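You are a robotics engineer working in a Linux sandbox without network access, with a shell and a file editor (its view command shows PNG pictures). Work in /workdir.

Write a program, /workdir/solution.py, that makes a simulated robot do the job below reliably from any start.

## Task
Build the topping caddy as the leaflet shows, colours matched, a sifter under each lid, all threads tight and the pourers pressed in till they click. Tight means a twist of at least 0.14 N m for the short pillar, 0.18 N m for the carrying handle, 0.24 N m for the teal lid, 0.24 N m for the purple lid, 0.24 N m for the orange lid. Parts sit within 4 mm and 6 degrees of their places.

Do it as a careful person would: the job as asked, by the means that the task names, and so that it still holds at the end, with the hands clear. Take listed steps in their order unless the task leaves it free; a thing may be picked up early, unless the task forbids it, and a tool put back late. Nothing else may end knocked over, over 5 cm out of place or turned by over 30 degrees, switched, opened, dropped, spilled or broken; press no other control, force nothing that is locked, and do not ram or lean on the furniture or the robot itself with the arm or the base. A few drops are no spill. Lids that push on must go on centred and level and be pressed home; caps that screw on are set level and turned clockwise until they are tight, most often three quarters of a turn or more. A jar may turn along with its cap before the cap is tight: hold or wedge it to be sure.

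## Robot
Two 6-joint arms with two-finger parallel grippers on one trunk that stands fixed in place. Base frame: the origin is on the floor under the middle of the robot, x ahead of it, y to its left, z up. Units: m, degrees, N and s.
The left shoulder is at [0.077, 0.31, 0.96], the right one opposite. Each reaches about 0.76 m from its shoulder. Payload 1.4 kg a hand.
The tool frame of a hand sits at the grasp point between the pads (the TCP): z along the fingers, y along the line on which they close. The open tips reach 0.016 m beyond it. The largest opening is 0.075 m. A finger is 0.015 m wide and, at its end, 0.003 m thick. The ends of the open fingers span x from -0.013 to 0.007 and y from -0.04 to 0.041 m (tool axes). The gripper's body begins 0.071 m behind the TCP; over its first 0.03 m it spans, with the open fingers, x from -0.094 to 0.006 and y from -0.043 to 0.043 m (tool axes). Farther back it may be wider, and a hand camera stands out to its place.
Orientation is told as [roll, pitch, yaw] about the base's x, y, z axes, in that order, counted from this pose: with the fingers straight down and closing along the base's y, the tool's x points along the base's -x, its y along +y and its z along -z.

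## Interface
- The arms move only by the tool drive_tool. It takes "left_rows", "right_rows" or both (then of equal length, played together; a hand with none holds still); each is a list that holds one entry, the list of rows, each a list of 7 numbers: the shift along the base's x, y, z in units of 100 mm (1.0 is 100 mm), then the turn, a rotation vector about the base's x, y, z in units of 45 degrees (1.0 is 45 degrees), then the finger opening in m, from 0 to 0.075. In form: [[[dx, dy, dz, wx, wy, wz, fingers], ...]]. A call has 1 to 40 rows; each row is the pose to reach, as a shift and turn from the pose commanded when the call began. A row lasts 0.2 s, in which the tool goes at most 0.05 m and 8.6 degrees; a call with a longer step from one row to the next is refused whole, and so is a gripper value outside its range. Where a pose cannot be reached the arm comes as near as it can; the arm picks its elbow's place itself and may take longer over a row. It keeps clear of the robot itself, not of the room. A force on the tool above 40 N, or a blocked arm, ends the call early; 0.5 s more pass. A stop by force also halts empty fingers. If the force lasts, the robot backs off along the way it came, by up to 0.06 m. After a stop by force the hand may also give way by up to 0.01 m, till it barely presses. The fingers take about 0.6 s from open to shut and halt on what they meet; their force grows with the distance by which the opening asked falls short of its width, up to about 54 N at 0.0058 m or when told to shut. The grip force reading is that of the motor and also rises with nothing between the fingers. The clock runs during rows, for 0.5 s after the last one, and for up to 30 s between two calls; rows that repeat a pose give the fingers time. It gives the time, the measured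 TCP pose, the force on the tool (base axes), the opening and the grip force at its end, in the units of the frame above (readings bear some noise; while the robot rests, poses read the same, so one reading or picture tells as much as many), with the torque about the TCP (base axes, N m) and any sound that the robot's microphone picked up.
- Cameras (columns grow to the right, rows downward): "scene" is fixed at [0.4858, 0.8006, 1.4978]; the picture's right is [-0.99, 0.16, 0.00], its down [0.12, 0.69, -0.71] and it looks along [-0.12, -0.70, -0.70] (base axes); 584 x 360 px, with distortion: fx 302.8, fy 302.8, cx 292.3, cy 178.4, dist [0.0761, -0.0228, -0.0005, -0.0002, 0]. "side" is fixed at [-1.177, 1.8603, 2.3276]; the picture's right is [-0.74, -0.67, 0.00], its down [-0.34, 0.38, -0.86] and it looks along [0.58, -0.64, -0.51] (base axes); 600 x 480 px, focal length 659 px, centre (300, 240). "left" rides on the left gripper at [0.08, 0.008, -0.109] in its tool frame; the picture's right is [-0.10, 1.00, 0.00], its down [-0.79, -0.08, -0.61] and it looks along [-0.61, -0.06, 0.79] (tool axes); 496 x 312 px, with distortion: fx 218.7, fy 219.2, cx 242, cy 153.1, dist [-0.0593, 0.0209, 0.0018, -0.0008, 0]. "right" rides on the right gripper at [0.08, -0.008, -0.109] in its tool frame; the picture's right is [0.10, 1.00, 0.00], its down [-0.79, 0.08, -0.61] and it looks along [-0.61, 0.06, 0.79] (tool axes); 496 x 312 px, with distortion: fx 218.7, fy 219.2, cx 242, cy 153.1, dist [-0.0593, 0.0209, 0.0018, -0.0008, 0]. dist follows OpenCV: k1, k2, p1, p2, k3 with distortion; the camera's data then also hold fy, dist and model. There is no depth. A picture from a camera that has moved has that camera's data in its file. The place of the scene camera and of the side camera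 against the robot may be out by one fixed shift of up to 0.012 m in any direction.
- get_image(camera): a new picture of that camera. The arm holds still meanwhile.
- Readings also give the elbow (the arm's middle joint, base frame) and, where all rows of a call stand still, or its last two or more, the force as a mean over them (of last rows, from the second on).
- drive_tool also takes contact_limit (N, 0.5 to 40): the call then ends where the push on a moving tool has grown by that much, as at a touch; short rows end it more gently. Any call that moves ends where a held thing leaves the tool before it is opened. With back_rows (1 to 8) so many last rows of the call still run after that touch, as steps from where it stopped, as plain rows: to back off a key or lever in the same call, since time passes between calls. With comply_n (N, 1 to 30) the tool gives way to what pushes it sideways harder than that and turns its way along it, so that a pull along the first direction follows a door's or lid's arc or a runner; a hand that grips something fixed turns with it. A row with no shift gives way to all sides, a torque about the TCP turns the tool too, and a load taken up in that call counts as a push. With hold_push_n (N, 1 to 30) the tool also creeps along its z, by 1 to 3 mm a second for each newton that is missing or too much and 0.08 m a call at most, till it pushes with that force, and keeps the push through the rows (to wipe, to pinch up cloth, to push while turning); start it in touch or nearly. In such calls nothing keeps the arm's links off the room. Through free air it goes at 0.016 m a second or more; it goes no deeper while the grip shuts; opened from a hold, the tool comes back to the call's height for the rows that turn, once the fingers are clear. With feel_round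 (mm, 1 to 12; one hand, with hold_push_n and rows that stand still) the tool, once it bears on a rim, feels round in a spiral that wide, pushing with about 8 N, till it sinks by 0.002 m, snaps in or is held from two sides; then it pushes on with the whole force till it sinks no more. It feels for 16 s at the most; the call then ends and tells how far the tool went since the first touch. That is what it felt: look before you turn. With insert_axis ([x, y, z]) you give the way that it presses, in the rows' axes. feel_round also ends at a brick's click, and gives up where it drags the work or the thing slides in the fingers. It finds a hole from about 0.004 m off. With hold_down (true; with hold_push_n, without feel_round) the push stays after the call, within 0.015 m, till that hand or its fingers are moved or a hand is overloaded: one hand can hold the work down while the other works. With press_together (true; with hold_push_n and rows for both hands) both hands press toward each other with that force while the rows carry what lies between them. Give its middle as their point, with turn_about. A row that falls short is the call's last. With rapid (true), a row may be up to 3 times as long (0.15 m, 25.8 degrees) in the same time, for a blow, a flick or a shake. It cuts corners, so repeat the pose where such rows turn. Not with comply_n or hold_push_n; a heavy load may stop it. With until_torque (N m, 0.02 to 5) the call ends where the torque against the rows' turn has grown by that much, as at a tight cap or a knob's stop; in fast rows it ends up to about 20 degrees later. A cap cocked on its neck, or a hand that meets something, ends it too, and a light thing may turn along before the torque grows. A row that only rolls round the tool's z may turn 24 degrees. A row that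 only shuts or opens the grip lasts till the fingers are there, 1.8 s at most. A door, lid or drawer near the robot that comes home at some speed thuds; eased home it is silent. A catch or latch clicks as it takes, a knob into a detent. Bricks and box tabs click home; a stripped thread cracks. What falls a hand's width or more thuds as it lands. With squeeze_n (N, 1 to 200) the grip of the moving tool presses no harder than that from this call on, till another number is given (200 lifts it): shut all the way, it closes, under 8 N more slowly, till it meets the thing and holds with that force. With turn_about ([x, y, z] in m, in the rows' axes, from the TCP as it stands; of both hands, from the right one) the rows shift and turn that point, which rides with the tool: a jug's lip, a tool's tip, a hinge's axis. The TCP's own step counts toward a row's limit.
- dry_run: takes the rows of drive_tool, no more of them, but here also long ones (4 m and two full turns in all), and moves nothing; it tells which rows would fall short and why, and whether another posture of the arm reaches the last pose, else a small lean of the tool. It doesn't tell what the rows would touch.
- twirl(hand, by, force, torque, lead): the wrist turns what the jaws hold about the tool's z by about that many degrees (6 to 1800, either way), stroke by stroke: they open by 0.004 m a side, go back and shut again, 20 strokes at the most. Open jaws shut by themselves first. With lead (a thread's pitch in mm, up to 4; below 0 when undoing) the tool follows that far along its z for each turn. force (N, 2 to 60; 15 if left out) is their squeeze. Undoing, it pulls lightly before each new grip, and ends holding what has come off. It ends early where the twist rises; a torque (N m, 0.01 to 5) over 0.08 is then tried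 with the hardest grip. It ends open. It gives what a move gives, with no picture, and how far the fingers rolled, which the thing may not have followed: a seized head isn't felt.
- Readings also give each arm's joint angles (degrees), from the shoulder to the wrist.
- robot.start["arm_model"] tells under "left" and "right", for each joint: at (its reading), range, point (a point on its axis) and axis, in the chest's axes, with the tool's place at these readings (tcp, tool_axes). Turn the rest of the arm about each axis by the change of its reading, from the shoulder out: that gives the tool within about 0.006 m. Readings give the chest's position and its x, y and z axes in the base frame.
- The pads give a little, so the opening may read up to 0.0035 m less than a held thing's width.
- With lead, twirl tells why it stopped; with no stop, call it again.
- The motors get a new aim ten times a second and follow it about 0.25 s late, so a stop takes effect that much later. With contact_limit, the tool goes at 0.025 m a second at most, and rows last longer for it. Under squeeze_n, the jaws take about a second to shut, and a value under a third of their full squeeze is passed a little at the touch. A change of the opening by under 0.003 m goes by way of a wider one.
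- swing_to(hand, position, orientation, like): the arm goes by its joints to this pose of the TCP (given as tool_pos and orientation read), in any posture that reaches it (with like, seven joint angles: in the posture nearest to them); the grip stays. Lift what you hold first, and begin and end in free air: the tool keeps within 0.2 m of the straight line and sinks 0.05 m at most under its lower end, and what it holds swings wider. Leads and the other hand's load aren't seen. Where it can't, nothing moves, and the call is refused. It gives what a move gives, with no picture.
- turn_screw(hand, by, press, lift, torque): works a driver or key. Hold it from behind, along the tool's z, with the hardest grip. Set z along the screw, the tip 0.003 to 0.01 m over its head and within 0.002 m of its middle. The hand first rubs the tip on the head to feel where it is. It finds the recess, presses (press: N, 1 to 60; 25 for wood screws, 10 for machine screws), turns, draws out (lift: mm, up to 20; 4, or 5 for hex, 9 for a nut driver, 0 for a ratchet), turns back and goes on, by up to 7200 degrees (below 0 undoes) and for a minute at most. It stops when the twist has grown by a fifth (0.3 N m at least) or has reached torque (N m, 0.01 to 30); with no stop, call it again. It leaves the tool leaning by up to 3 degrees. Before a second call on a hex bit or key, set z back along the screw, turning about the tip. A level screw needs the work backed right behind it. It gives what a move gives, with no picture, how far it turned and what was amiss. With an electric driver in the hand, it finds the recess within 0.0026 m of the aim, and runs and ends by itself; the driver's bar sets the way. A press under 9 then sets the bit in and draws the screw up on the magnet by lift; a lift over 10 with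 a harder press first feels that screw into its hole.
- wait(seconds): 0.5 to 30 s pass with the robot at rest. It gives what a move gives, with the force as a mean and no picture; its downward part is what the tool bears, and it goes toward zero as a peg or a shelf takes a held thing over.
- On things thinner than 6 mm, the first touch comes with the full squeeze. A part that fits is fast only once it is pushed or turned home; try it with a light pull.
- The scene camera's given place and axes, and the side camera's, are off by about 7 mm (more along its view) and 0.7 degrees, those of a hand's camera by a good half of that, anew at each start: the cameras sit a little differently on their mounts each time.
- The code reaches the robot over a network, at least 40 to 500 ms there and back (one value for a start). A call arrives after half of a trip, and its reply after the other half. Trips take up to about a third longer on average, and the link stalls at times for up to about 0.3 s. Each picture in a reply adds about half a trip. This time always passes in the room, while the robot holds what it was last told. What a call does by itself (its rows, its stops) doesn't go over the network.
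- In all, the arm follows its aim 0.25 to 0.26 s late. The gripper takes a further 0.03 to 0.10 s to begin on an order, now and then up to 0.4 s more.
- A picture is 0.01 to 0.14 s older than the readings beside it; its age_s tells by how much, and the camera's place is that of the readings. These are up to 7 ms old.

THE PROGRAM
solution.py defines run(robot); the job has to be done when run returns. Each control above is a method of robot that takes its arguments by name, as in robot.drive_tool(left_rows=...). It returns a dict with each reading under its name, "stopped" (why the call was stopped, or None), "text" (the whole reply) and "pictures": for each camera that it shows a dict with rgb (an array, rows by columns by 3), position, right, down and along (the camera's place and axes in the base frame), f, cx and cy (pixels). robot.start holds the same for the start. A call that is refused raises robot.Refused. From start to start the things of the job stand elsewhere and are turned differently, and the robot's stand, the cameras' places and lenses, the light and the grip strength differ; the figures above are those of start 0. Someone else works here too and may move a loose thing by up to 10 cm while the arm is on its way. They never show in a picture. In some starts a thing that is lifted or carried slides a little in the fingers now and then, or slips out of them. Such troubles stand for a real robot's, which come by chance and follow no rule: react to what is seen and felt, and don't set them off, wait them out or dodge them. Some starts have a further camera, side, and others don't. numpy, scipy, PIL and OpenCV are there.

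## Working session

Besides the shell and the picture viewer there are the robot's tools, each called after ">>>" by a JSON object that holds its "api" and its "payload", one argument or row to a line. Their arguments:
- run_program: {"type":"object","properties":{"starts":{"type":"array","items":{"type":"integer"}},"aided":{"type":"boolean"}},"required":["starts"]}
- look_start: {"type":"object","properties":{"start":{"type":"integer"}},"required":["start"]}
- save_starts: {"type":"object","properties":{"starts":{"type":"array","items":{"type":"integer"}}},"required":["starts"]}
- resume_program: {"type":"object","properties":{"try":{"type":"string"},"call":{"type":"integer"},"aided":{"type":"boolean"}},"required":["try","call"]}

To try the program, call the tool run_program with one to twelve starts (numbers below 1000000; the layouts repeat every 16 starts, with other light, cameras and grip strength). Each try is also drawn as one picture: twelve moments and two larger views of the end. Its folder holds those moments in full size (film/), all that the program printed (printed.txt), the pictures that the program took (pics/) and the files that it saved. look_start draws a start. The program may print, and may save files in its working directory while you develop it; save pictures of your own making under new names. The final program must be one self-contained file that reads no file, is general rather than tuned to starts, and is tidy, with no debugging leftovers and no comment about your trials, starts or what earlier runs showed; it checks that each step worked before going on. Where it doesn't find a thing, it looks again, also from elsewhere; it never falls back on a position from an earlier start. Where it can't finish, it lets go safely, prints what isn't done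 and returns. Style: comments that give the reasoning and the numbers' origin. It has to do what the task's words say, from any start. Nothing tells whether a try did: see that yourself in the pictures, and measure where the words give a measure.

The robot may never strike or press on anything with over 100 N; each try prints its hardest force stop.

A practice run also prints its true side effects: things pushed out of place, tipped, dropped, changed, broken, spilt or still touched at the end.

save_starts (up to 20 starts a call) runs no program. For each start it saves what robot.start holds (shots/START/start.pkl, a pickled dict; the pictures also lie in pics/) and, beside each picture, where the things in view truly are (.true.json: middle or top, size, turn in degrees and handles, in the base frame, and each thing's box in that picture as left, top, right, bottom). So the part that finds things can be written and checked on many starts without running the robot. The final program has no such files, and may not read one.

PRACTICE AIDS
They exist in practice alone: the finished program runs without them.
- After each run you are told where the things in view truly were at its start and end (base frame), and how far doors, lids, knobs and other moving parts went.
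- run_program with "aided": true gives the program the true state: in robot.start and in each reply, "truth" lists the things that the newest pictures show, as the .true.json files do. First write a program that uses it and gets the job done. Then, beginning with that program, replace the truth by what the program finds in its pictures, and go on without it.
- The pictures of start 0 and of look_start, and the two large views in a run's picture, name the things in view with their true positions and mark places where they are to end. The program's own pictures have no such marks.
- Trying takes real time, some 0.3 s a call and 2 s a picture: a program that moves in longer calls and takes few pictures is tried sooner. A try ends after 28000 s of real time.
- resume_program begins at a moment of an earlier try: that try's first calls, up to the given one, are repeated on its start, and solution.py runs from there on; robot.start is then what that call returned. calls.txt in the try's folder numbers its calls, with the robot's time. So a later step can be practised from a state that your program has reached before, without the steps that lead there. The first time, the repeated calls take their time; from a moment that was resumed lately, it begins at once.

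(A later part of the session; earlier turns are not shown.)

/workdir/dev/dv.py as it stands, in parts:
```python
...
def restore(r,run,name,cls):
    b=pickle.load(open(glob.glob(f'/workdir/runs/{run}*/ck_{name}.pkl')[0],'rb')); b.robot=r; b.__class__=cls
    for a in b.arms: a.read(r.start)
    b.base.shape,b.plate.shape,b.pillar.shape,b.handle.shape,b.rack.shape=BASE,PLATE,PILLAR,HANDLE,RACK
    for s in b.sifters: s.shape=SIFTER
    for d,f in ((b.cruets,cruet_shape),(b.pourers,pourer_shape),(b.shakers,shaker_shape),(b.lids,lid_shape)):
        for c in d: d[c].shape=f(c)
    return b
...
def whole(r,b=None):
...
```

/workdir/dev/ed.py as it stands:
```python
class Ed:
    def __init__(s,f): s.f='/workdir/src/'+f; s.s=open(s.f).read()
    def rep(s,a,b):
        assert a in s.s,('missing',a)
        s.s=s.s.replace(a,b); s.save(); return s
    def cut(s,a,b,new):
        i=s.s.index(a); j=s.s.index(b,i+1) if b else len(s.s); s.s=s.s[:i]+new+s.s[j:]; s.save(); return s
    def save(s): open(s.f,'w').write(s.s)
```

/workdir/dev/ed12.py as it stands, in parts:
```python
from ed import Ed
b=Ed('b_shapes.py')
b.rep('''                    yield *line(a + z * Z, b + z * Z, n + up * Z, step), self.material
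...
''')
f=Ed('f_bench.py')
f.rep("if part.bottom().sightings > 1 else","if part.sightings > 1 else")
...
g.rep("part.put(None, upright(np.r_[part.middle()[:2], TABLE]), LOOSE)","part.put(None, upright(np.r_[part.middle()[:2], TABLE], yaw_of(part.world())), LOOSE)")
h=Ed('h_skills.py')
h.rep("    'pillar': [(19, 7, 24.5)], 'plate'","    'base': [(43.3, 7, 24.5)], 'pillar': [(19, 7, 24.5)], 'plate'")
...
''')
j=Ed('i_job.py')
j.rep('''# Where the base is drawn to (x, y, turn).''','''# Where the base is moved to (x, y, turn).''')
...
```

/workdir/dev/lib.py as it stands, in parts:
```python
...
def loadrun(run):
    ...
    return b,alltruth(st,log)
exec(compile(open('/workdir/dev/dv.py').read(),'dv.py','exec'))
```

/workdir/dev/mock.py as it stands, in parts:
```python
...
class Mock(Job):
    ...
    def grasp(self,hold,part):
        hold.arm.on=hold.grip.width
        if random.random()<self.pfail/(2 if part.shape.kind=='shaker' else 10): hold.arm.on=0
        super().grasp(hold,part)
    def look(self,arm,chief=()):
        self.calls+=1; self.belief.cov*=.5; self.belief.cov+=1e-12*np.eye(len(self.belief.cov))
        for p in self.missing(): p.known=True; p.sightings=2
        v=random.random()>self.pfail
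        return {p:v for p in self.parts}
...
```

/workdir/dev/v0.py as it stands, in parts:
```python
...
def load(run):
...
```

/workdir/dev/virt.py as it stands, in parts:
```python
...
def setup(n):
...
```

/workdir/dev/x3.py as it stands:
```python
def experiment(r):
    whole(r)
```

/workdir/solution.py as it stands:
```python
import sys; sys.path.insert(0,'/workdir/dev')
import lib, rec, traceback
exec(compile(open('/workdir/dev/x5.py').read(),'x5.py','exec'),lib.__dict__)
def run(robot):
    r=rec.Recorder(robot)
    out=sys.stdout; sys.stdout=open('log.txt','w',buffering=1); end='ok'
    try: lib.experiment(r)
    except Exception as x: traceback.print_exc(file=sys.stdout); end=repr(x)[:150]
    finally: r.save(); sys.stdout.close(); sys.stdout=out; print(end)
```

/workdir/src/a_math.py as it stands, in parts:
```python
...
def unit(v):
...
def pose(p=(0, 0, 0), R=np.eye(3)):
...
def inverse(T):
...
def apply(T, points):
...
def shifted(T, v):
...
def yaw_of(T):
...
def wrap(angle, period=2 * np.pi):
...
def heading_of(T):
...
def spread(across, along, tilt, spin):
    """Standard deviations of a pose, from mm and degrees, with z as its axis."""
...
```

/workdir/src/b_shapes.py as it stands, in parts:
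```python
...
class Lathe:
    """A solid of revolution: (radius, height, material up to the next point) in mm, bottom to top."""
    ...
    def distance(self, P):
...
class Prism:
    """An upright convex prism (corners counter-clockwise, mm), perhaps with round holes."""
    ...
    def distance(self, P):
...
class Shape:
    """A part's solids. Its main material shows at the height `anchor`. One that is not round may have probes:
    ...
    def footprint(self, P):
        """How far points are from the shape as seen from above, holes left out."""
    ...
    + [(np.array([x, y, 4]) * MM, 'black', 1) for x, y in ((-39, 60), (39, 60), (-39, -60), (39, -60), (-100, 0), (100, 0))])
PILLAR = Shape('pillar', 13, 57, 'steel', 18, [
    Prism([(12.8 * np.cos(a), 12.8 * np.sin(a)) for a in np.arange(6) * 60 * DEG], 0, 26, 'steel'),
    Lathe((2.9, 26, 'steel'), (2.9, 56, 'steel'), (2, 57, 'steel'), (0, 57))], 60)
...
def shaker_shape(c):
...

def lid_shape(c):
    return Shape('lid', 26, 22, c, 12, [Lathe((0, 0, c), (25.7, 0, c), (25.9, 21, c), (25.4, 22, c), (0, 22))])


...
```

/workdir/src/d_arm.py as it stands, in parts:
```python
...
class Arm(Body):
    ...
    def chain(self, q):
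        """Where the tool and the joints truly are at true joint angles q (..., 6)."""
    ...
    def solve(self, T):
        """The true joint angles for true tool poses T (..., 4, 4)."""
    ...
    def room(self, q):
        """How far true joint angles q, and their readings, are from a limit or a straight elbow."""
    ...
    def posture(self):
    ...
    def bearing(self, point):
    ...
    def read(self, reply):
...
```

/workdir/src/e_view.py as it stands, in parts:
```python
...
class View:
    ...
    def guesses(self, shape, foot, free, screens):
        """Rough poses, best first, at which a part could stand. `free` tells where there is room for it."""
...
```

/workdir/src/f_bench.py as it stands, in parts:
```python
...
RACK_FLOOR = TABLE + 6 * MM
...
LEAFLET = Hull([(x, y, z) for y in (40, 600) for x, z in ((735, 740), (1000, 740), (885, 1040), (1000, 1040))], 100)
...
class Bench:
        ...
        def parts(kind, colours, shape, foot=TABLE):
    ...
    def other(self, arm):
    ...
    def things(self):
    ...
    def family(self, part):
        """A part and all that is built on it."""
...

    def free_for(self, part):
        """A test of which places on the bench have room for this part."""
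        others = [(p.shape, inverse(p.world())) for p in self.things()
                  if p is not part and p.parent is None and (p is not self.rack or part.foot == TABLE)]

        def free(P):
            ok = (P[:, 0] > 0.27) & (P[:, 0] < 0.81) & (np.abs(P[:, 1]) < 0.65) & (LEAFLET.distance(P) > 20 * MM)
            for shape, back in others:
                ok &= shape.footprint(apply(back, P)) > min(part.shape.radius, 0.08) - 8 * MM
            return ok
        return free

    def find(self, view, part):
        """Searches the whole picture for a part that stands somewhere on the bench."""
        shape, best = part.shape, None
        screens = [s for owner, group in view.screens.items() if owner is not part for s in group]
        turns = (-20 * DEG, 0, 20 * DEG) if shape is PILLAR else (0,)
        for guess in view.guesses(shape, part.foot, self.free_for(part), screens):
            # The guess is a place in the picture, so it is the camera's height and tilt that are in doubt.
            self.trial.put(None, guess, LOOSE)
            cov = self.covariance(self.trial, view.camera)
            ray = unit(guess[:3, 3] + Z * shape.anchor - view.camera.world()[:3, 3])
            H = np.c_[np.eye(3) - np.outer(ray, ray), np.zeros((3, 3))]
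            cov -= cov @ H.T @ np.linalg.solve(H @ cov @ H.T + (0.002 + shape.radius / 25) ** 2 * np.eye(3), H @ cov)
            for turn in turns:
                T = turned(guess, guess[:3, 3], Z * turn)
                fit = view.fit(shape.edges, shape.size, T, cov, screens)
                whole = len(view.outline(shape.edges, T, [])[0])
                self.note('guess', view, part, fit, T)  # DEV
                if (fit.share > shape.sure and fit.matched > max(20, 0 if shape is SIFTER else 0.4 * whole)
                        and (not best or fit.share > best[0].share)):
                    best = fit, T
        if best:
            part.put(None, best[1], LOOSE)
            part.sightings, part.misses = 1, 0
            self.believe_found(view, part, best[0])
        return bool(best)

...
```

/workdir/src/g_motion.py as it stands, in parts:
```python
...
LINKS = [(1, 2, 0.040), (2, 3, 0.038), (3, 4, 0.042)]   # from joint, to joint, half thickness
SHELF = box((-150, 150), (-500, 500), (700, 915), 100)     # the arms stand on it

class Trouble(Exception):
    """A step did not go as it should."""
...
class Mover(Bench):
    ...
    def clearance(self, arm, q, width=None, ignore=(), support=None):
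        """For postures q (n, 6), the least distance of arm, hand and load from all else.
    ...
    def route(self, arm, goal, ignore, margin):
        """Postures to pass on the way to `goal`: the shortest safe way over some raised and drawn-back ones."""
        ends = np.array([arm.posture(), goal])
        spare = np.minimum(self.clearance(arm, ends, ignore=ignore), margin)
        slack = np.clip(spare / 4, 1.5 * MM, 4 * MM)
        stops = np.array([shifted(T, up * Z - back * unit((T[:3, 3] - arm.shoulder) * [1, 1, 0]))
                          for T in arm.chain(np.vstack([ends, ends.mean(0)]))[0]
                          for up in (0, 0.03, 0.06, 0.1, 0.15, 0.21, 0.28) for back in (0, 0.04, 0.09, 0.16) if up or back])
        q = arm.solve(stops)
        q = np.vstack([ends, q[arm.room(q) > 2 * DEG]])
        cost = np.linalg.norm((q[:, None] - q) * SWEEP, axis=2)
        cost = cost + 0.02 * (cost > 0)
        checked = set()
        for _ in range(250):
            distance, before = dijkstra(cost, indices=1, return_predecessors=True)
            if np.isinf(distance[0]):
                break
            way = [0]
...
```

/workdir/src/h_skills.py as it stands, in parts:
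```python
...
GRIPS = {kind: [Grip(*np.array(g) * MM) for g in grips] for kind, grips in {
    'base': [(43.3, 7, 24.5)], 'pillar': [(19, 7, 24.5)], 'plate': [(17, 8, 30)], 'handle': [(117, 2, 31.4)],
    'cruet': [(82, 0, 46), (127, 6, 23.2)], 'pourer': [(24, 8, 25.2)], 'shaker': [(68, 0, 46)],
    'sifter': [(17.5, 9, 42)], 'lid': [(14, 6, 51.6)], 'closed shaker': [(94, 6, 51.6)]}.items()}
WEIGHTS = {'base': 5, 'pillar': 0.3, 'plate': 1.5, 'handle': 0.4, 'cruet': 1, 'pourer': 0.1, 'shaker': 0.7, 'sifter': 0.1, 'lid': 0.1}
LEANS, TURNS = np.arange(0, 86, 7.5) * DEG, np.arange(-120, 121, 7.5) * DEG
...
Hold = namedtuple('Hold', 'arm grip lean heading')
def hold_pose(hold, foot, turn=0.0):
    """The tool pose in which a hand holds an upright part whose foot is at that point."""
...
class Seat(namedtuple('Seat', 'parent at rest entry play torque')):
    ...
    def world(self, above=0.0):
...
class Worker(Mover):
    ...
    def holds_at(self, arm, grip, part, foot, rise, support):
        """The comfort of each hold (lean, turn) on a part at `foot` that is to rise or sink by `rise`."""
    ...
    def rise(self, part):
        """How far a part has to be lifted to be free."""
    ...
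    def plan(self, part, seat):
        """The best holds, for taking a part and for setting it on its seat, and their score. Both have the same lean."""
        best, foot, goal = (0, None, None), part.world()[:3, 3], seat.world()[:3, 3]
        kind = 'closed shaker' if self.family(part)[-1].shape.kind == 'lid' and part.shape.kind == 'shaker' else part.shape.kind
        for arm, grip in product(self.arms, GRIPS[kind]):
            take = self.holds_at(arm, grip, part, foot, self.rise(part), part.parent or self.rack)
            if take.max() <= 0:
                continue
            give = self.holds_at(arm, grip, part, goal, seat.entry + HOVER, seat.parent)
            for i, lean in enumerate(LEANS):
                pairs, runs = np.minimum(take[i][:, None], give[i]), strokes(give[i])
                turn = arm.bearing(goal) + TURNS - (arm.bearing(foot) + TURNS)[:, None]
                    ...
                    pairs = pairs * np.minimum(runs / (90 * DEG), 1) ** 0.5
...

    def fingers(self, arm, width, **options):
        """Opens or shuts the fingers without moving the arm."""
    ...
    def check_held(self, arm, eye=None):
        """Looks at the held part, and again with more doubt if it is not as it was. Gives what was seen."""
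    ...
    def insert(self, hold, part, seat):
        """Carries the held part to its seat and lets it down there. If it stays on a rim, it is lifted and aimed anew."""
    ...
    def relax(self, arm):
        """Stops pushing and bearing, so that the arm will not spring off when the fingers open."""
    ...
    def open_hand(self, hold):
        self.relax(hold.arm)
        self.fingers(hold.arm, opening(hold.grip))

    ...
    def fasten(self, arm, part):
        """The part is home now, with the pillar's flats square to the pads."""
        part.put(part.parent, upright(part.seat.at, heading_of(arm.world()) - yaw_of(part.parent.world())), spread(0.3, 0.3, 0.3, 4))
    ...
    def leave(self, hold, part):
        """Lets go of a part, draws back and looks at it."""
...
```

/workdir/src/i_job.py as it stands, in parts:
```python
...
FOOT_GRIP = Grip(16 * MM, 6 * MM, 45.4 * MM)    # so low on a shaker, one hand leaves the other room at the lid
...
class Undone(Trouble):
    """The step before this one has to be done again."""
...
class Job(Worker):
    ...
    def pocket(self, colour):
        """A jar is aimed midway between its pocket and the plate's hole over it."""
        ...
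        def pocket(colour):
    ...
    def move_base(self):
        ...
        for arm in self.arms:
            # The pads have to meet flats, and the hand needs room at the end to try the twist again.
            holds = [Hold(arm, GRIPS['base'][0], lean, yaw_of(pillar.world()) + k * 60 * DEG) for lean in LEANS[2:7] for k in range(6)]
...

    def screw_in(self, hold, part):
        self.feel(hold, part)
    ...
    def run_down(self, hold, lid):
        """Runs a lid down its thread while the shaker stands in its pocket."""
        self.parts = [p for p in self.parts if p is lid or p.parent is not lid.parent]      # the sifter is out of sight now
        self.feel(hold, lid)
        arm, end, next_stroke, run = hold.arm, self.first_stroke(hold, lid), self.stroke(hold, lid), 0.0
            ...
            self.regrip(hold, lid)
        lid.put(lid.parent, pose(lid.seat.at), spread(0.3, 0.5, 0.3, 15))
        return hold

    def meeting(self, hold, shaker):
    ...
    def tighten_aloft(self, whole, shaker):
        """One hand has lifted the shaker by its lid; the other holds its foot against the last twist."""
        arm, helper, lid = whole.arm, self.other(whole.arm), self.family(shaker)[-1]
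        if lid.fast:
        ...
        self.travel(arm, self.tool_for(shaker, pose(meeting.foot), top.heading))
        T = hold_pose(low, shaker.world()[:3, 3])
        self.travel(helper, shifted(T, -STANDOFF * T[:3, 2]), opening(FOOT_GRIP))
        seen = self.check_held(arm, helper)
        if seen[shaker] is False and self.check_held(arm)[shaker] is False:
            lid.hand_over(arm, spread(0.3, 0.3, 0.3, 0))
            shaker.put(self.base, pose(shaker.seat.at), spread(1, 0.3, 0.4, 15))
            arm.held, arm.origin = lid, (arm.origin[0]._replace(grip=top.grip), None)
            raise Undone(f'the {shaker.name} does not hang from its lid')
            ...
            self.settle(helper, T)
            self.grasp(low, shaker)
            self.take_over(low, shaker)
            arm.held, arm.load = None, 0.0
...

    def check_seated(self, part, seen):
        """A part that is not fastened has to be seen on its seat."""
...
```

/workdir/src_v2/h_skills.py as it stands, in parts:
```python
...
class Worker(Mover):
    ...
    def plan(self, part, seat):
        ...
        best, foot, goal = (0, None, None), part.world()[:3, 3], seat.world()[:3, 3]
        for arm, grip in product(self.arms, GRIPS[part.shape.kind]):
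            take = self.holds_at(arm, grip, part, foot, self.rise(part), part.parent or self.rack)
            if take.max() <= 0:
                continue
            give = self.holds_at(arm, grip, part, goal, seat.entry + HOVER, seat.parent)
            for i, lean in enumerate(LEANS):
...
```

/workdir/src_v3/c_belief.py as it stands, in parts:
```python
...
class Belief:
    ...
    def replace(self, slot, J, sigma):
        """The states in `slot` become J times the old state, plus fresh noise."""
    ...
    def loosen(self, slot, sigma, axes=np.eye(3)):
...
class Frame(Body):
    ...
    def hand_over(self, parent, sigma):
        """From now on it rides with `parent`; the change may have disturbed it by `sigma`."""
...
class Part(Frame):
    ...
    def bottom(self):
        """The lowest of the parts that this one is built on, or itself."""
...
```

```bash
cd /workdir/dev; cat > sl.py <<'E'
from lib import *
for run in sys.argv[1:]:
    st,log=loadrun(run)
    for i,(n,k,r) in enumerate(log):
        if r.get('stopped') and 'left the tool' in r['stopped']:
            side='left' if 'left_rows' in k else 'right'
            for j in range(i-4,i+2):
                n,k,r=log[j]
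                if n=='drive_tool':
                    s='left' if 'left_rows' in k else 'right'; R=np.array(k[s+'_rows'][0])
                    print(run,j+1,s,len(R),r['time_s'],r[s+'_tool_pos'],r[s+'_grip_width'],r[s+'_gripper_force'],r['stopped'])
                    if j==i: print(R[:,:3].round(2).tolist()); print(r['text'][-400:]); print([(t['name'],t['centre'],t['tilt']) for t in r.get('truth',[]) if 'shaker' in t['name']])
E
python3 sl.py 034_start38 034_start39; sed -n 1,45p ../runs/034_start38/log.txt | cut -c1-160
```

```text
034_start38 483 right 5 1165.1 [0.4536, 0.2712, 0.8118] 0.0604 0.0 None
034_start38 484 right 2 1166.3 [0.4529, 0.2739, 0.8131] 0.0604 0.1 None
034_start38 485 right 1 1168.0 [0.453, 0.2736, 0.8129] 0.0448 55.5 None
034_start38 486 right 5 1169.8 [0.4543, 0.2729, 0.8399] 0.0448 55.6 None
034_start38 487 right 23 1175.3 [0.3832, 0.0594, 0.9644] 0.0 43.4 stopped in row 14 (right hand): the held thing left the tool; the commanded pose is now the measured one
[[-0.05, -0.05, 0.1], [-0.12, -0.14, 0.28], [-0.19, -0.25, 0.45], [-0.25, -0.33, 0.56], [-0.22, -0.47, 0.64], [-0.23, -0.64, 0.74], [-0.26, -0.85, 0.85], [-0.31, -1.1, 0.95], [-0.39, -1.38, 1.03], [-0.49, -1.66, 1.09], [-0.6, -1.95, 1.11], [-0.73, -2.21, 1.11], [-0.85, -2.45, 1.09], [-0.96, -2.64, 1.05], [-1.05, -2.78, 1.02], [-1.02, -2.91, 0.93], [-1.0, -3.1, 0.8], [-1.0, -3.29, 0.68], [-1.02, -3.41, 0.6], [-1.02, -3.41, 0.48], [-1.02, -3.41, 0.35], [-1.03, -3.41, 0.27], [-1.03, -3.41, 0.27]]
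right_joint angles: [49.7, 9.8, 0.0, 116.8, -6.7, 95.8, 3.6]
right_elbow: [0.1023, -0.2477, 1.2211]
right joints allow a turn about the tool's z of: [110.0, -120.0]
chest position: [0.0001, 0.0002, 0.9601]
chest axes: [[1.0, 0.0, -0.0001], [0.0, 1.0, -0.0001], [0.0001, 0.0001, 1.0]]
heard: thud
stopped in row 14 (right hand): the held thing left the tool; the commanded pose is now the measured one
[('teal shaker', [0.438, 0.367, 0.784], 0), ('purple shaker', [0.372, 0.009, 0.796], 0), ('orange shaker', [0.419, 0.17, 0.784], 0)]
034_start38 488 right 22 1180.6 [0.2975, -0.399, 0.97] 0.0 42.6 None
034_start39 654 left 3 1505.3 [0.3589, 0.0329, 0.8736] 0.066 0.1 None
034_start39 655 left 5 1507.1 [0.3663, 0.0283, 0.8517] 0.066 0.0 None
034_start39 656 left 2 1508.3 [0.3677, 0.0274, 0.8507] 0.066 0.1 None
034_start39 657 left 1 1510.1 [0.3672, 0.0275, 0.8502] 0.051 55.2 None
034_start39 658 left 9 1512.5 [0.369, 0.025, 0.9018] 0.0 33.1 stopped in row 8 (left hand): the held thing left the tool; the commanded pose is now the measured one
[[0.03, -0.03, 0.13], [0.03, -0.03, 0.19], [0.03, -0.03, 0.28], [0.03, -0.03, 0.36], [0.03, -0.03, 0.45], [0.03, -0.03, 0.53], [0.03, -0.02, 0.6], [0.03, -0.02, 0.65], [0.03, -0.02, 0.65]]
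0.0661
right_gripper_force: 0.0
right_joint angles: [-21.9, -4.5, 0.0, 110.2, 64.1, 90.4, -7.6]
right_elbow: [0.0577, -0.301, 1.2234]
left joints allow a turn about the tool's z of: [140.0, -100.0]
chest position: [0.0, 0.0001, 0.96]
chest axes: [[1.0, 0.0, 0.0], [0.0, 1.0, 0.0], [0.0, 0.0, 1.0]]
stopped in row 8 (left hand): the held thing left the tool; the commanded pose is now the measured one
[('teal shaker', [0.391, 0.1, 0.796], 0), ('purple shaker', [0.368, 0.026, 0.796], 0), ('orange shaker', [0.346, -0.05, 0.796], 0)]
034_start39 659 left 16 1516.5 [0.2895, 0.3988, 0.9669] 0.0 32.7 None
[6]    see l base 239/243 s 1.7 [-7.7 -6.9 -0.4 -0.3  0.3  0. ]
[8]    see l base 262/272 s 1.2 [-0.5 -1.1 -1.7  0.1 -0.  -0.1]
[14]    see l base 287/294 s 0.5 [ 0.8  0.   0.4  0.  -0.1  0. ]
[16]    see l base 209/216 s 0.6 [ 0.7 -0.7 -0.7 -0.  -0.1 -0. ]
[19]    see r base 413/426 s 0.8 [ 9.2 -7.3  1.1 -1.1 -0.4 -0.4]
[21]    see r base 146/159 s 0.9 [ 0.6 -1.9 -0.3 -0.1 -0.1  0. ]
[23]    see r base 127/146 s 1.1 [-1.  -0.4  1.9  0.2 -0.  -0. ]
[27]    see r base 36/45 s 0.7 [-0.9 -0.1  0.7  0.1  0.1  0. ]
## checkpoint survey call 28 t=55.2
[28] plan pillar 1.00 left h 19 lean 30 head -56 -> -19
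[30]    see l pillar 69/81 s 1.7 [ 0.1  0.3 -0.3 -0.6 -0.6  2. ]
[36]    see l base 509/521 s 1.1 [-0.9 -0.1  0.2 -0.  -0.  -0.1]
[36]    see l pillar 23/64 s 0.6 [ 0.6 -0.2 -0.4  0.3 -0.   1.4]
[37]    see l base 511/521 s 0.9 [-0.2  0.   0.3 -0.1 -0.   0. ]
[37]    see l pillar 24/48 s 1.8 [ 1.4 -0.7 -1.2 -1.1  1.5  2.5]
    doubt 2.27 at 162
[39]    see r base 269/307 s 1.3 [ 0.2  0.8  0.4  0.1 -0.2  0.2]
[45]    lowered to 4.0 [ 0.2  0.4 14.9] err [ 0 0 11]t0 F [-3.8, 0.7, 8.5]
[46]    lowered to 4.0 [-0.   0.3 14.9] err [ 0 0 11]t0 F [-3.6, -0.4, 3.0]
[47]    lowered to 4.0 [ 0.2  0.3 15.1] err [ 0 0 11]t0 F [-0.4, -0.2, 1.8]
[49]    see l base 500/518 s 0.7 [-0.1  0.1  0.4 -0.1 -0.1  0. ]
[49]    see l pillar 36/54 s 2.7 [  8.7  -2.9  -2.5  -3.6 -10.4   2.7]
    doubt 1.78 at 156
[54]    lowered to 4.0 [ 1.4  4.7 15.4] err [ 0 1 10]t11 F [-1.3, 0.7, 5.0]
[55]    lowered to 4.0 [ 1.3  4.2 15.6] err [-1 1 10]t10 F [0.5, -0.1, 0.4]
[56]    lowered to 4.0 [ 1.   3.5 15.7] err [-1 0 10]t10 F [-2.3, 1.8, -0.6]
[58]    see l base 523/525 s 4.3 [-5.2  2.1  0.1  0.   0.2 -0.6]
[58]    see l pillar 34/60 s 6.6 [  6.7 -10.   -6.4  -1.3  -2.8  -0.6]
[59]    see l base 523/525 s 1.0 [-0.4  0.2  0.4 -0.  -0.  -0.1]
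[59]    see l pillar 39/67 s 6.6 [-3.7 -5.3  3.4 -5.1 -8.7 -1.9]
    doubt 2.33 at 158
[64]    lowered to 4.0 [ 1.9  4.  15.5] err [-2 0 10]t10 F [2.4, -0.9, 6.3]
[65]    lowered to 4.0 [ 0.6  1.6 15.3] err [-4 0 10]t11 F [0.7, -0.6, 1.4]
[66]    lowered to 4.0 [-0.1  1.5 15.9] err [-3 2 11]t11 F [6.8, -3.3, -0.2]
[68]    see l base 523/525 s 4.8 [-5.3  2.3  0.   0.2  0.4 -0.2]
[68]    see l pillar 39/66 s 5.5 [ -1.6  -6.6   2.   -6.5 -10.6  -1.5]
[69]    see l base 523/525 s 1.9 [-0.9  0.4  0.8  0.   0.  -0. ]
[69]    see l pillar 40/64 s 6.0 [  0.   -7.5   1.5  -9.4 -16.6  -2.2]
    doubt 2.89 at 159
[74]    lowered to 4.0 [ 1.   2.7 15.8] err [-2 1 11]t11 F [2.9, -0.4, 6.3]
[75]    lowered to 4.0 [-0.3  2.4 16.3] err [-2 2 11]t11 F [4.6, -3.0, 1.7]
[76]    lowered to 4.0 [-0.9 -2.1 16.1] err [-7 3 11]t12 F [2.7, -2.0, 1.4]
the pillar does not go in; trying again
[77] TROUBLE the pillar does not go in
## checkpoint trouble77 call 77 t=186.5
```

```bash
cd /workdir; cp -r src src_v4; cd dev; cat > ed13.py <<'E'
from ed import Ed
b=Ed('b_shapes.py')
b.rep("""PILLAR = Shape('pillar', 13, 57, 'steel', 18, [
    Prism([(12.8 * np.cos(a), 12.8 * np.sin(a)) for a in np.arange(6) * 60 * DEG], 0, 26, 'steel'),""",
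"""# A hand that heads along the pillar's x closes on it to 22 mm and holds it firmly; in between, to 25 mm.
PILLAR = Shape('pillar', 13, 57, 'steel', 18, [
    Prism([(12.8 * np.cos(a), 12.8 * np.sin(a)) for a in np.arange(30, 360, 60) * DEG], 0, 26, 'steel'),""")
b.rep("""def lid_shape(c):""","""def closed_shaker_shape(c):
    return Shape('closed shaker', 26, 102, c, 92, [
        Lathe((0, 0, c), (21.6, 0, c), (22.6, 1, c), (22.8, 42), (23, 66, c), (23, 80, c), (25.7, 80, c), (25.9, 101, c),
              (25.4, 102, c), (0, 102))])


def lid_shape(c):""")
f=Ed('f_bench.py')
f.cut("    def free_for(self, part):","    def find(self",'''    def floors(self, part):
        """The heights at which a part may stand, each with a test of the places that have room for it there."""
        def gaps(P, things):
            return np.min([np.ones(len(P))] + [p.shape.footprint(apply(inverse(p.world()), P)) for p in things if p is not part], 0)

        def free(P, but=None):
            return ((P[:, 0] > 0.27) & (P[:, 0] < 0.81) & (np.abs(P[:, 1]) < 0.65) & (LEAFLET.distance(P) > 20 * MM)
                    & (gaps(P, [p for p in self.things() if p.parent is None and p is not but]) > min(part.shape.radius, 0.08) - 8 * MM))

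        if part.foot == RACK_FLOOR:
            yield RACK_FLOOR, lambda P: free(P, self.rack) & (gaps(P, [self.rack] * self.rack.known) % 1 < 5 * MM)
        if part.foot == TABLE or self.rack.known:
            yield TABLE, free
        if part.sightings and part.bottom() is not self.base and self.base.known:     # it may have fallen on the caddy
            deck = self.plate if self.plate.seat else self.base
            yield (deck.world()[2, 3] + deck.shape.anchor,
                   lambda P: (gaps(P, [deck]) <= 0) & (gaps(P, set(self.family(self.base)) - {self.base, deck}) > part.shape.radius / 2))

''')
f.rep("for guess in view.guesses(shape, part.foot, self.free_for(part), screens):","for guess in [T for foot, free in self.floors(part) for T in view.guesses(shape, foot, free, screens)]:")
h=Ed('h_skills.py')
h.rep("""'sifter': 0.1, 'lid': 0.1}""","""'sifter': 0.1, 'lid': 0.1,
           'closed shaker': 0.9}""")
h.rep("""        kind = 'closed shaker' if self.family(part)[-1].shape.kind == 'lid' and part.shape.kind == 'shaker' else part.shape.kind
        for arm, grip in product(self.arms, GRIPS[kind]):
            take = self.holds_at(arm, grip, part, foot, self.rise(part), part.parent or self.rack)
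""","""        for arm, grip in product(self.arms, GRIPS[part.shape.kind]):
            take = self.holds_at(arm, grip, part, foot, self.rise(part), part.parent or self.rack)
            if part is self.pillar:
                take[:, np.abs(wrap(arm.bearing(foot) + TURNS - yaw_of(part.world()), PILLAR.symmetry)) > 8 * DEG] = 0
""")
h.rep("with the pillar's flats square to the pads","and the pillar has turned to where the pads hold it best")
j=Ed('i_job.py')
j.cut("            # The pads have to meet flats","            paths =","""            holds = [Hold(arm, GRIPS['base'][0], lean, yaw_of(pillar.world()) + k * PILLAR.symmetry) for lean in LEANS[2:7] for k in range(6)]
            ends = [[hold_pose(h, base.world()[:3, 3]), hold_pose(h, goal[:3, 3], turn)] for h in holds]
""")
j.cut("        self.relax(hold.arm)\n        # Were","    def screw_in","""        self.belief.loosen(base.slot, spread(1, 0, 0, 2))
        if not self.leave(hold, base)[base]:
            raise Trouble('the base is not where it was put')

""")
j.rep("""        self.parts = [p for p in self.parts if p is lid or p.parent is not lid.parent]      # the sifter is out of sight now
""","""        shaker = lid.parent
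        self.parts = [p for p in self.parts if p is lid or p.parent is not shaker]      # the sifter is out of sight now
""")
j.rep("""        lid.put(lid.parent, pose(lid.seat.at), spread(0.3, 0.5, 0.3, 15))
        return hold
""","""        lid.put(shaker, pose(lid.seat.at), spread(0.3, 0.5, 0.3, 15))
        self.parts.remove(lid)      # from now on the two are seen, and taken, as one
        shaker.shape = closed_shaker_shape(lid.shape.material)
        return hold
""")
j.rep("arm, helper, lid = whole.arm, self.other(whole.arm), self.family(shaker)[-1]","arm, helper, lid = whole.arm, self.other(whole.arm), self.lids[shaker.shape.material]")
j.rep("""            shaker.put(self.base, pose(shaker.seat.at), spread(1, 0.3, 0.4, 15))
""","""            self.parts.append(lid)
            shaker.shape = shaker_shape(lid.shape.material)
            shaker.put(self.base, pose(shaker.seat.at), spread(1, 0.3, 0.4, 15))
""")
E
PYTHONPATH=. python3 ed13.py; grep -n "family\|\.seat\b" ../src/*.py | cut -c1-190
```

```text
../src/c_belief.py:93:        self.seat = None        # once it is built in
../src/f_bench.py:38:    def family(self, part):
../src/f_bench.py:40:        return [part] + [p for child in self.parts if child.parent is part for p in self.family(child)]
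../src/f_bench.py:119:            deck = self.plate if self.plate.seat else self.base
../src/f_bench.py:121:                   lambda P: (gaps(P, [deck]) <= 0) & (gaps(P, set(self.family(self.base)) - {self.base, deck}) > part.shape.radius / 2))
../src/f_bench.py:183:            verdict = any(seen.get(p) for p in self.family(part)) or verdict
../src/g_motion.py:188:                arm.held, arm.load, part.seat, part.known = None, 0.0, None, False
../src/h_skills.py:118:        score = self.comfort(arm, paths, opening(grip), self.family(part) + [self.other(arm)], support).reshape(len(LEANS), -1)
../src/h_skills.py:123:        return max(LIFT, part.seat.entry + HOVER - part.seat.offset(part)[2]) if part.parent else LIFT
../src/h_skills.py:199:            seen = self.look(arm, self.family(part))
../src/h_skills.py:200:            if any(seen.get(p) for p in self.family(part.bottom())):
../src/h_skills.py:235:        caddy, point = self.family(self.base), seat.world(seat.entry + 5 * MM)[:3, 3]
../src/h_skills.py:301:        part.seat = seat
../src/h_skills.py:349:            step = (6 if twist < part.seat.torque + SPARE_TWIST else 4) * DEG
../src/h_skills.py:353:            firm += twist > part.seat.torque + SPARE_TWIST
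../src/h_skills.py:354:            if twist > part.seat.torque + STOP_TWIST or firm > 4:
../src/h_skills.py:385:        part.put(part.parent, upright(part.seat.at, heading_of(arm.world()) - yaw_of(part.parent.world())), spread(0.3, 0.3, 0.3, 4))
../src/h_skills.py:393:        return self.look(hold.arm, self.family(part))
../src/h_skills.py:433:        if part.seat:
../src/h_skills.py:434:            return self.insert(hold, part, part.seat)
../src/i_job.py:120:            self.note('press', arm, pourer, pourer.seat, push)  # DEV
../src/i_job.py:143:        lid.put(shaker, pose(lid.seat.at), spread(0.3, 0.5, 0.3, 15))
../src/i_job.py:153:        ignore = self.family(shaker) + self.arms
../src/i_job.py:185:            shaker.put(self.base, pose(shaker.seat.at), spread(1, 0.3, 0.4, 15))
../src/i_job.py:211:            if not any(seen.get(p) for p in self.family(part)):
../src/i_job.py:213:                seen = self.glance(self.nearer_arm(part.middle()), part.middle(), 0.2 + part.shape.size / 2, turn, ignore=self.family(part))
../src/i_job.py:214:        if not any(seen.get(p) for p in self.family(part)):
../src/i_job.py:218:        if askew or length(part.seat.offset(part)) > 4 * MM or tilt_of(part.local) > 5 * DEG:
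../src/i_job.py:223:        if not step.seat:
../src/i_job.py:225:        part, seat = step.part, step.seat()
../src/i_job.py:227:        if not score and not part.seat:
../src/i_job.py:232:        if part.seat and step.finish:
../src/i_job.py:258:            seen = self.glance(self.nearer_arm(part.middle()), part.middle(), 0.2 + part.shape.size / 2, turn, ignore=self.family(part))
../src/i_job.py:259:            if any(seen.get(p) for p in self.family(part)):
../src/i_job.py:263:        part.known, part.seat = False, None
../src/i_job.py:271:            seen = self.glance(self.nearer_arm(base.middle()), base.middle(), 0.33, turn, ignore=self.family(base))
../src/i_job.py:272:            if seen.get(base) or seen.get(self.plate) and self.plate.seat:
../src/i_job.py:276:        if step.seat and base.known and not part.known:
../src/i_job.py:277:            self.seek_on_seat(part, step.seat())
```

```bash
cd /workdir/dev; cat > ed14.py <<'E'
from ed import Ed
f=Ed('f_bench.py')
f.rep("""            yield RACK_FLOOR, lambda P: free(P, self.rack) & (gaps(P, [self.rack] * self.rack.known) % 1 < 5 * MM)
""","""            yield RACK_FLOOR, lambda P: free(P, self.rack) & ((gaps(P, [self.rack]) < 5 * MM) | (not self.rack.known))
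""")
j=Ed('i_job.py')
j.cut("        seen = self.check_held(arm, helper)\n","        try:\n            T = hold_pose(low","""        self.check_held(arm, helper)
""")
j.rep("""            self.grasp(low, shaker)
""","""            self.fingers(helper, 0.0)
            if helper.width < FOOT_GRIP.width / 2:
                self.lid_came_off(arm, lid)
""")
j.rep("""    def check_seated(self""","""    def lid_came_off(self, arm, lid):
        \"\"\"The hand has only the lid, and the shaker still stands in its pocket.\"\"\"
        shaker = lid.parent
        lid.hand_over(arm, spread(0.3, 0.3, 0.3, 0))
        self.parts.append(lid)
        shaker.shape = shaker_shape(lid.shape.material)
        shaker.put(self.base, pose(shaker.seat.at), spread(1, 0.3, 0.4, 15))
        arm.held, arm.origin = lid, (arm.origin[0]._replace(grip=GRIPS['lid'][0]), lid.seat.world())
        raise Undone(f'the {shaker.name} does not hang from its lid')

    def check_seated(self""")
E
PYTHONPATH=. python3 ed14.py; sed -i "s/arm.on=hold.grip.width/arm.on=hold.grip.width/" mock.py; python3 - <<'E'
s=open('/workdir/dev/mock.py').read()
s=s.replace("    def look(self,arm,chief=()):","""    def tighten_aloft(self,whole,shaker):
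        self.other(whole.arm).on=.045*(random.random()>self.pfail*3); super().tighten_aloft(whole,shaker)
    def look(self,arm,chief=()):""")
open('/workdir/dev/mock.py','w').write(s)
s=open('/workdir/dev/dv.py').read()
s=s.replace("for c in d: d[c].shape=f(c)","for c in d: d[c].shape=(closed_shaker_shape if d[c].shape.kind=='closed shaker' else f)(c)")
open('/workdir/dev/dv.py','w').write(s)
E
(time python3 mock.py 0 1 5) 2>&1 | cut -c1-900; python3 mock.py 0.08 2 7 | cut -c1-600
```

```text
1 pillar 34; 2 base 50; 3 plate 72; 4 handle 109; 5 red cruet 129; 6 green cruet 149; 7 yellow cruet 169; 8 red pourer 186; 9 green pourer 205; 10 yellow pourer 224; 11 purple shaker 242; 12 orange shaker 260; 13 teal shaker 278; 14 sifter 1 296; 15 sifter 2 313; 16 sifter 3 330; 17 purple lid 385; 18 purple shaker 430; 19 orange lid 475; 20 orange shaker 517; 21 teal lid 561; 22 teal shaker 602; the caddy is built
33s
1 pillar 34; 2 base 50; 3 plate 72; 4 handle 109; 5 red cruet 129; 6 green cruet 149; 7 yellow cruet 169; 8 red pourer 185; Traceback (most recent call last):
  File "/workdir/dev/mock.py", line 41, in <module>
    try: whole(None,b)
         ~~~~~^^^^^^^^
  File "dv.py", line 139, in whole
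    if b.done<22: raise RuntimeError('stopped at step %d'%b.done)
                  ^^^^^^^^^^^^^^^^^^^^^^^^^^^^^^^^^^^^^^^^^^^^^^^
RuntimeError: stopped at step 8
NOWAY right [0.004 0.018] [0.443 0.    0.915] ['run', 'build', 'fit', 'pick', 'approach', 'travel']
no safe way for the right arm; trying again
LIMIT right [ 41.  60.  18.  94. 106.  47.]
not found: green pourer; trying again
not found: green pourer; trying again
not found: green pourer; trying again
not found: green pourer; trying again
giving up: not found: green pourer
not done: green pourer, yellow pourer, purple shaker, orange shaker, teal shaker, sifter 1, sifter 2, sifter 3, purple lid, orange lid, teal lid
21s

real	0m54.439s
user	0m55.055s
sys	0m0.502s
1 pillar 39; 2 base 55; the plate is not on its seat; trying again
3 plate 124; 4 handle 158; 5 red cruet 178; 6 green cruet 196; 7 yellow cruet 216; 8 red pourer 235; 9 green pourer 254; 10 yellow pourer 273; 11 purple shaker 294; 12 orange shaker 315; 13 teal shaker 354; 14 sifter 1 381; 15 sifter 2 421; 16 sifter 3 440; 17 purple lid 499; 18 purple shaker 544; 19 orange lid 603; 20 orange shaker 659; 21 teal lid 703; 22 teal shaker 744; the caddy is built
37s
1 pillar 34; 2 base 51; 3 plate 75; 4 handle 112; 5 red cruet 150; 6 green cruet 170; 7 yellow cruet 190; 8 red pourer 219; 9 green pourer 238; 10 yellow pourer 257; 11 purple shaker 275; 12 orange shaker 295; 13 teal shaker 321; 14 sifter 1 339; 15 sifter 2 359; 16 sifter 3 377; the fingers closed to 0 mm on the purple lid; trying again
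17 purple lid 468; the purple shaker is not where it was; trying again
the purple shaker does not hang from its lid; trying again
17 purple lid 549; the purple shaker does not hang from its lid; trying again
17 purple lid 634; 18 purple shaker 694; 19 orange lid 760; 20 orange shaker 808; 21 teal lid 890; the teal shaker does not hang from its lid; trying again
21 teal lid 962; 22 teal shaker 1012; the caddy is built
61s
```

```bash
cd /workdir/dev; cat > nw.py <<'E'
import sys; sys.argv=['x','0']
exec(open('mock.py').read())
class M2(Mock):
    def route(self,arm,goal,ignore,margin):
        w=Job.route(self,arm,goal,ignore,margin)
        if not w and margin<MARGIN:
            r=self.robot; self.robot=None; self.__class__=Job; pickle.dump((self,arm.side,goal),open('/tmp/nw.pkl','wb')); raise SystemExit
        return w
    def note(self,what,*a):
        if what=='plan': print(a[0].name,'%.2f'%a[1],a[2].arm.side,a[2].grip.height,a[2].lean/DEG,a[2].heading/DEG,a[3].heading/DEG)
b=setup(5); b.__class__=M2; b.pfail=0; b.robot.Refused=Refused; b.belief.cov*=0.01; whole(None,b)
E
python3 nw.py; cat > nw2.py <<'E'
from lib import *
import __main__
b,side,goal=pickle.load(open('/tmp/nw.pkl','rb')); arm=getattr(b,side)
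print(arm.world()[:3,3],arm.posture()/DEG,goal/DEG,heading_of(arm.world())/DEG,b.base.world()[:3,3],yaw_of(b.base.world())/DEG)
for p in b.things(): 
    c=b.clearance(arm,arm.posture()[None],ignore=[q for q in b.things() if q is not p])
    if c<FAR: print(p.name,c)
for up in (0,.01,.03,.06,.1):
  for back in (0,.02,.04,.09):
    T=arm.world(); T=shifted(T, up * Z - back * unit((T[:3, 3] - arm.shoulder) * [1, 1, 0])); q=arm.solve(T); print(up,back,arm.room(q)/DEG,b.clearance(arm,q[None]))
E
python3 - <<'E'
import sys; sys.path.insert(0,'/workdir/dev')
exec(open('/workdir/dev/nw2.py').read())
E
```

```text
pillar 1.00 left 0.019 29.999999999999996 -26.262076070859603 -6.328017959701479
base 0.99 left 0.0433 29.999999999999996 326.3574869281716 321.3630964284556
plate 0.88 left 0.017 45.0 -51.49357264873918 -68.77293335115345
handle 0.99 right 0.117 29.999999999999996 -18.898133752048864 63.33839522542628
red cruet 0.62 right 0.127 67.5 -34.530733592659196 88.97794968259348
green cruet 0.99 right 0.127 37.5 -9.507665696277796 64.52091887917815
yellow cruet 1.00 right 0.082 37.5 20.07792742053791 29.58812650857323
red pourer 0.71 right 0.024 22.5 16.340383032529168 -8.522014555046043
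green pourer 0.99 right 0.024 37.5 -11.782785388230513 19.5270051982411
[0.443 0.    0.915] [ 39.74   52.725  43.224  75.587 105.318  46.334] [ 15.346  32.355 107.586   6.485 105.952  22.236] -8.420702323491307 [0.418 0.011 0.74 ] -98.91780480121177
yellow cruet [0.037]
red cruet [0.016]
handle [0.004]
red pourer [0.007]
0 0 9.176881197527194 [0.004]
0 0.02 18.169676877304603 [-0.005]
0 0.04 22.249864566847425 [-0.009]
0 0.09 29.138796110863314 [0.019]
0.01 0 5.391249222477101 [0.006]
0.01 0.02 15.733808779298498 [-0.007]
0.01 0.04 19.993381371775698 [-0.009]
0.01 0.09 26.99122844947644 [0.02]
0.03 0 -5.50393589189936 [0.009]
0.03 0.02 10.422502992021807 [-0.006]
0.03 0.04 15.236769535348957 [-0.003]
0.03 0.09 22.59851305326787 [0.026]
0.06 0 -20.280226778212263 [0.01]
0.06 0.02 -0.7335054448858972 [0.01]
0.06 0.04 7.190717566326713 [0.011]
0.06 0.09 15.696209751328285 [0.036]
0.1 0 -20.278619637782988 [0.033]
0.1 0.02 -20.278059603826133 [0.04]
0.1 0.04 -9.213382793029137 [0.04]
0.1 0.09 5.537164229736446 [0.04]
```

```bash
cd /workdir/dev; cat > ed15.py <<'E'
from ed import Ed
g=Ed('g_motion.py')
g.cut("        stops = np.array([shifted(T, up * Z","        q = arm.solve(stops)","""        stops = [shifted(T, rot(Z * arm.bearing(T[:3, 3])) @ way) for T in arm.chain(np.vstack([ends, ends.mean(0)]))[0] for way in DETOURS]
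""")
g.rep("q = np.vstack([ends, q[arm.room(q) > 2 * DEG]])","""q = q[arm.room(q) > 2 * DEG]
        q = np.vstack([ends, q[self.clearance(arm, q, ignore=ignore) > min(spare - slack)]])""")
g.rep("the shortest safe way over some raised and drawn-back ones","the shortest safe way over some DETOURS")
g.rep("""SHELF = box""","""# A way may pass these points, counted (outward, to the left, up) from its start, its middle and its end.
DETOURS = np.array([*product((0, -0.04, -0.09, -0.16), (0,), (0, 0.03, 0.06, 0.1, 0.15, 0.21, 0.28)),
                    *product((0, -0.06), (-0.035, 0.035), (0.01, 0.05))])[1:]
SHELF = box""")
E
PYTHONPATH=. python3 ed15.py; nproc; for i in "0 1 2 3" "4 5 6 7" "8 9 10 11" "12 13 14 15"; do python3 mock.py 0 $i > "/tmp/mock_${i// /_}.txt" 2>&1 & done; wait; cat /tmp/mock_*.txt | sed -E 's/[0-9]+ [a-z 1-3]+ [0-9]+; //g' | cut -c1-300
```

```text
2
the caddy is built
89s
the caddy is built
79s
the caddy is built
86s
the caddy is built
90s
the caddy is built
101s
the caddy is built
110s
the caddy is built
96s
the caddy is built
79s
the caddy is built
82s
the caddy is built
125s
the caddy is built
97s
the caddy is built
85s
the caddy is built
92s
the caddy is built
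80s
the caddy is built
107s
the caddy is built
84s
```

```bash
cd /workdir/runs; for d in 034* 035*; do echo $d $(stat -c '%y' $d/ov/$(ls $d/ov | head -1) | cut -c12-19) $(stat -c '%y' $d/ov/$(ls $d/ov | tail -1) | cut -c12-19) $(grep -o "wall [0-9]*" $d/log.txt | tail -1); done; df -h /workdir | tail -1; du -sh /workdir/runs; cd ../dev; python3 mk.py x3.py
```

```text
034_start33 01:32:35 02:08:01 wall 2139
034_start34 01:33:25 01:41:59
034_start35 01:33:21 02:05:46 wall 1958
034_start36 01:32:35 02:07:57 wall 2133
034_start37 01:32:37 01:42:56
034_start38 01:32:37 02:14:31 wall 2527
034_start39 01:33:20 02:05:58 wall 1492
034_start40 01:33:26 01:37:27
035_start34 03:23:20 03:33:23 wall 463
035_start37 03:23:18 03:29:26 wall 337
035_start40 03:23:21 03:29:20 wall 336
/dev/vda        252G  3.3G   78G   5% /
1.9G	/workdir/runs
```

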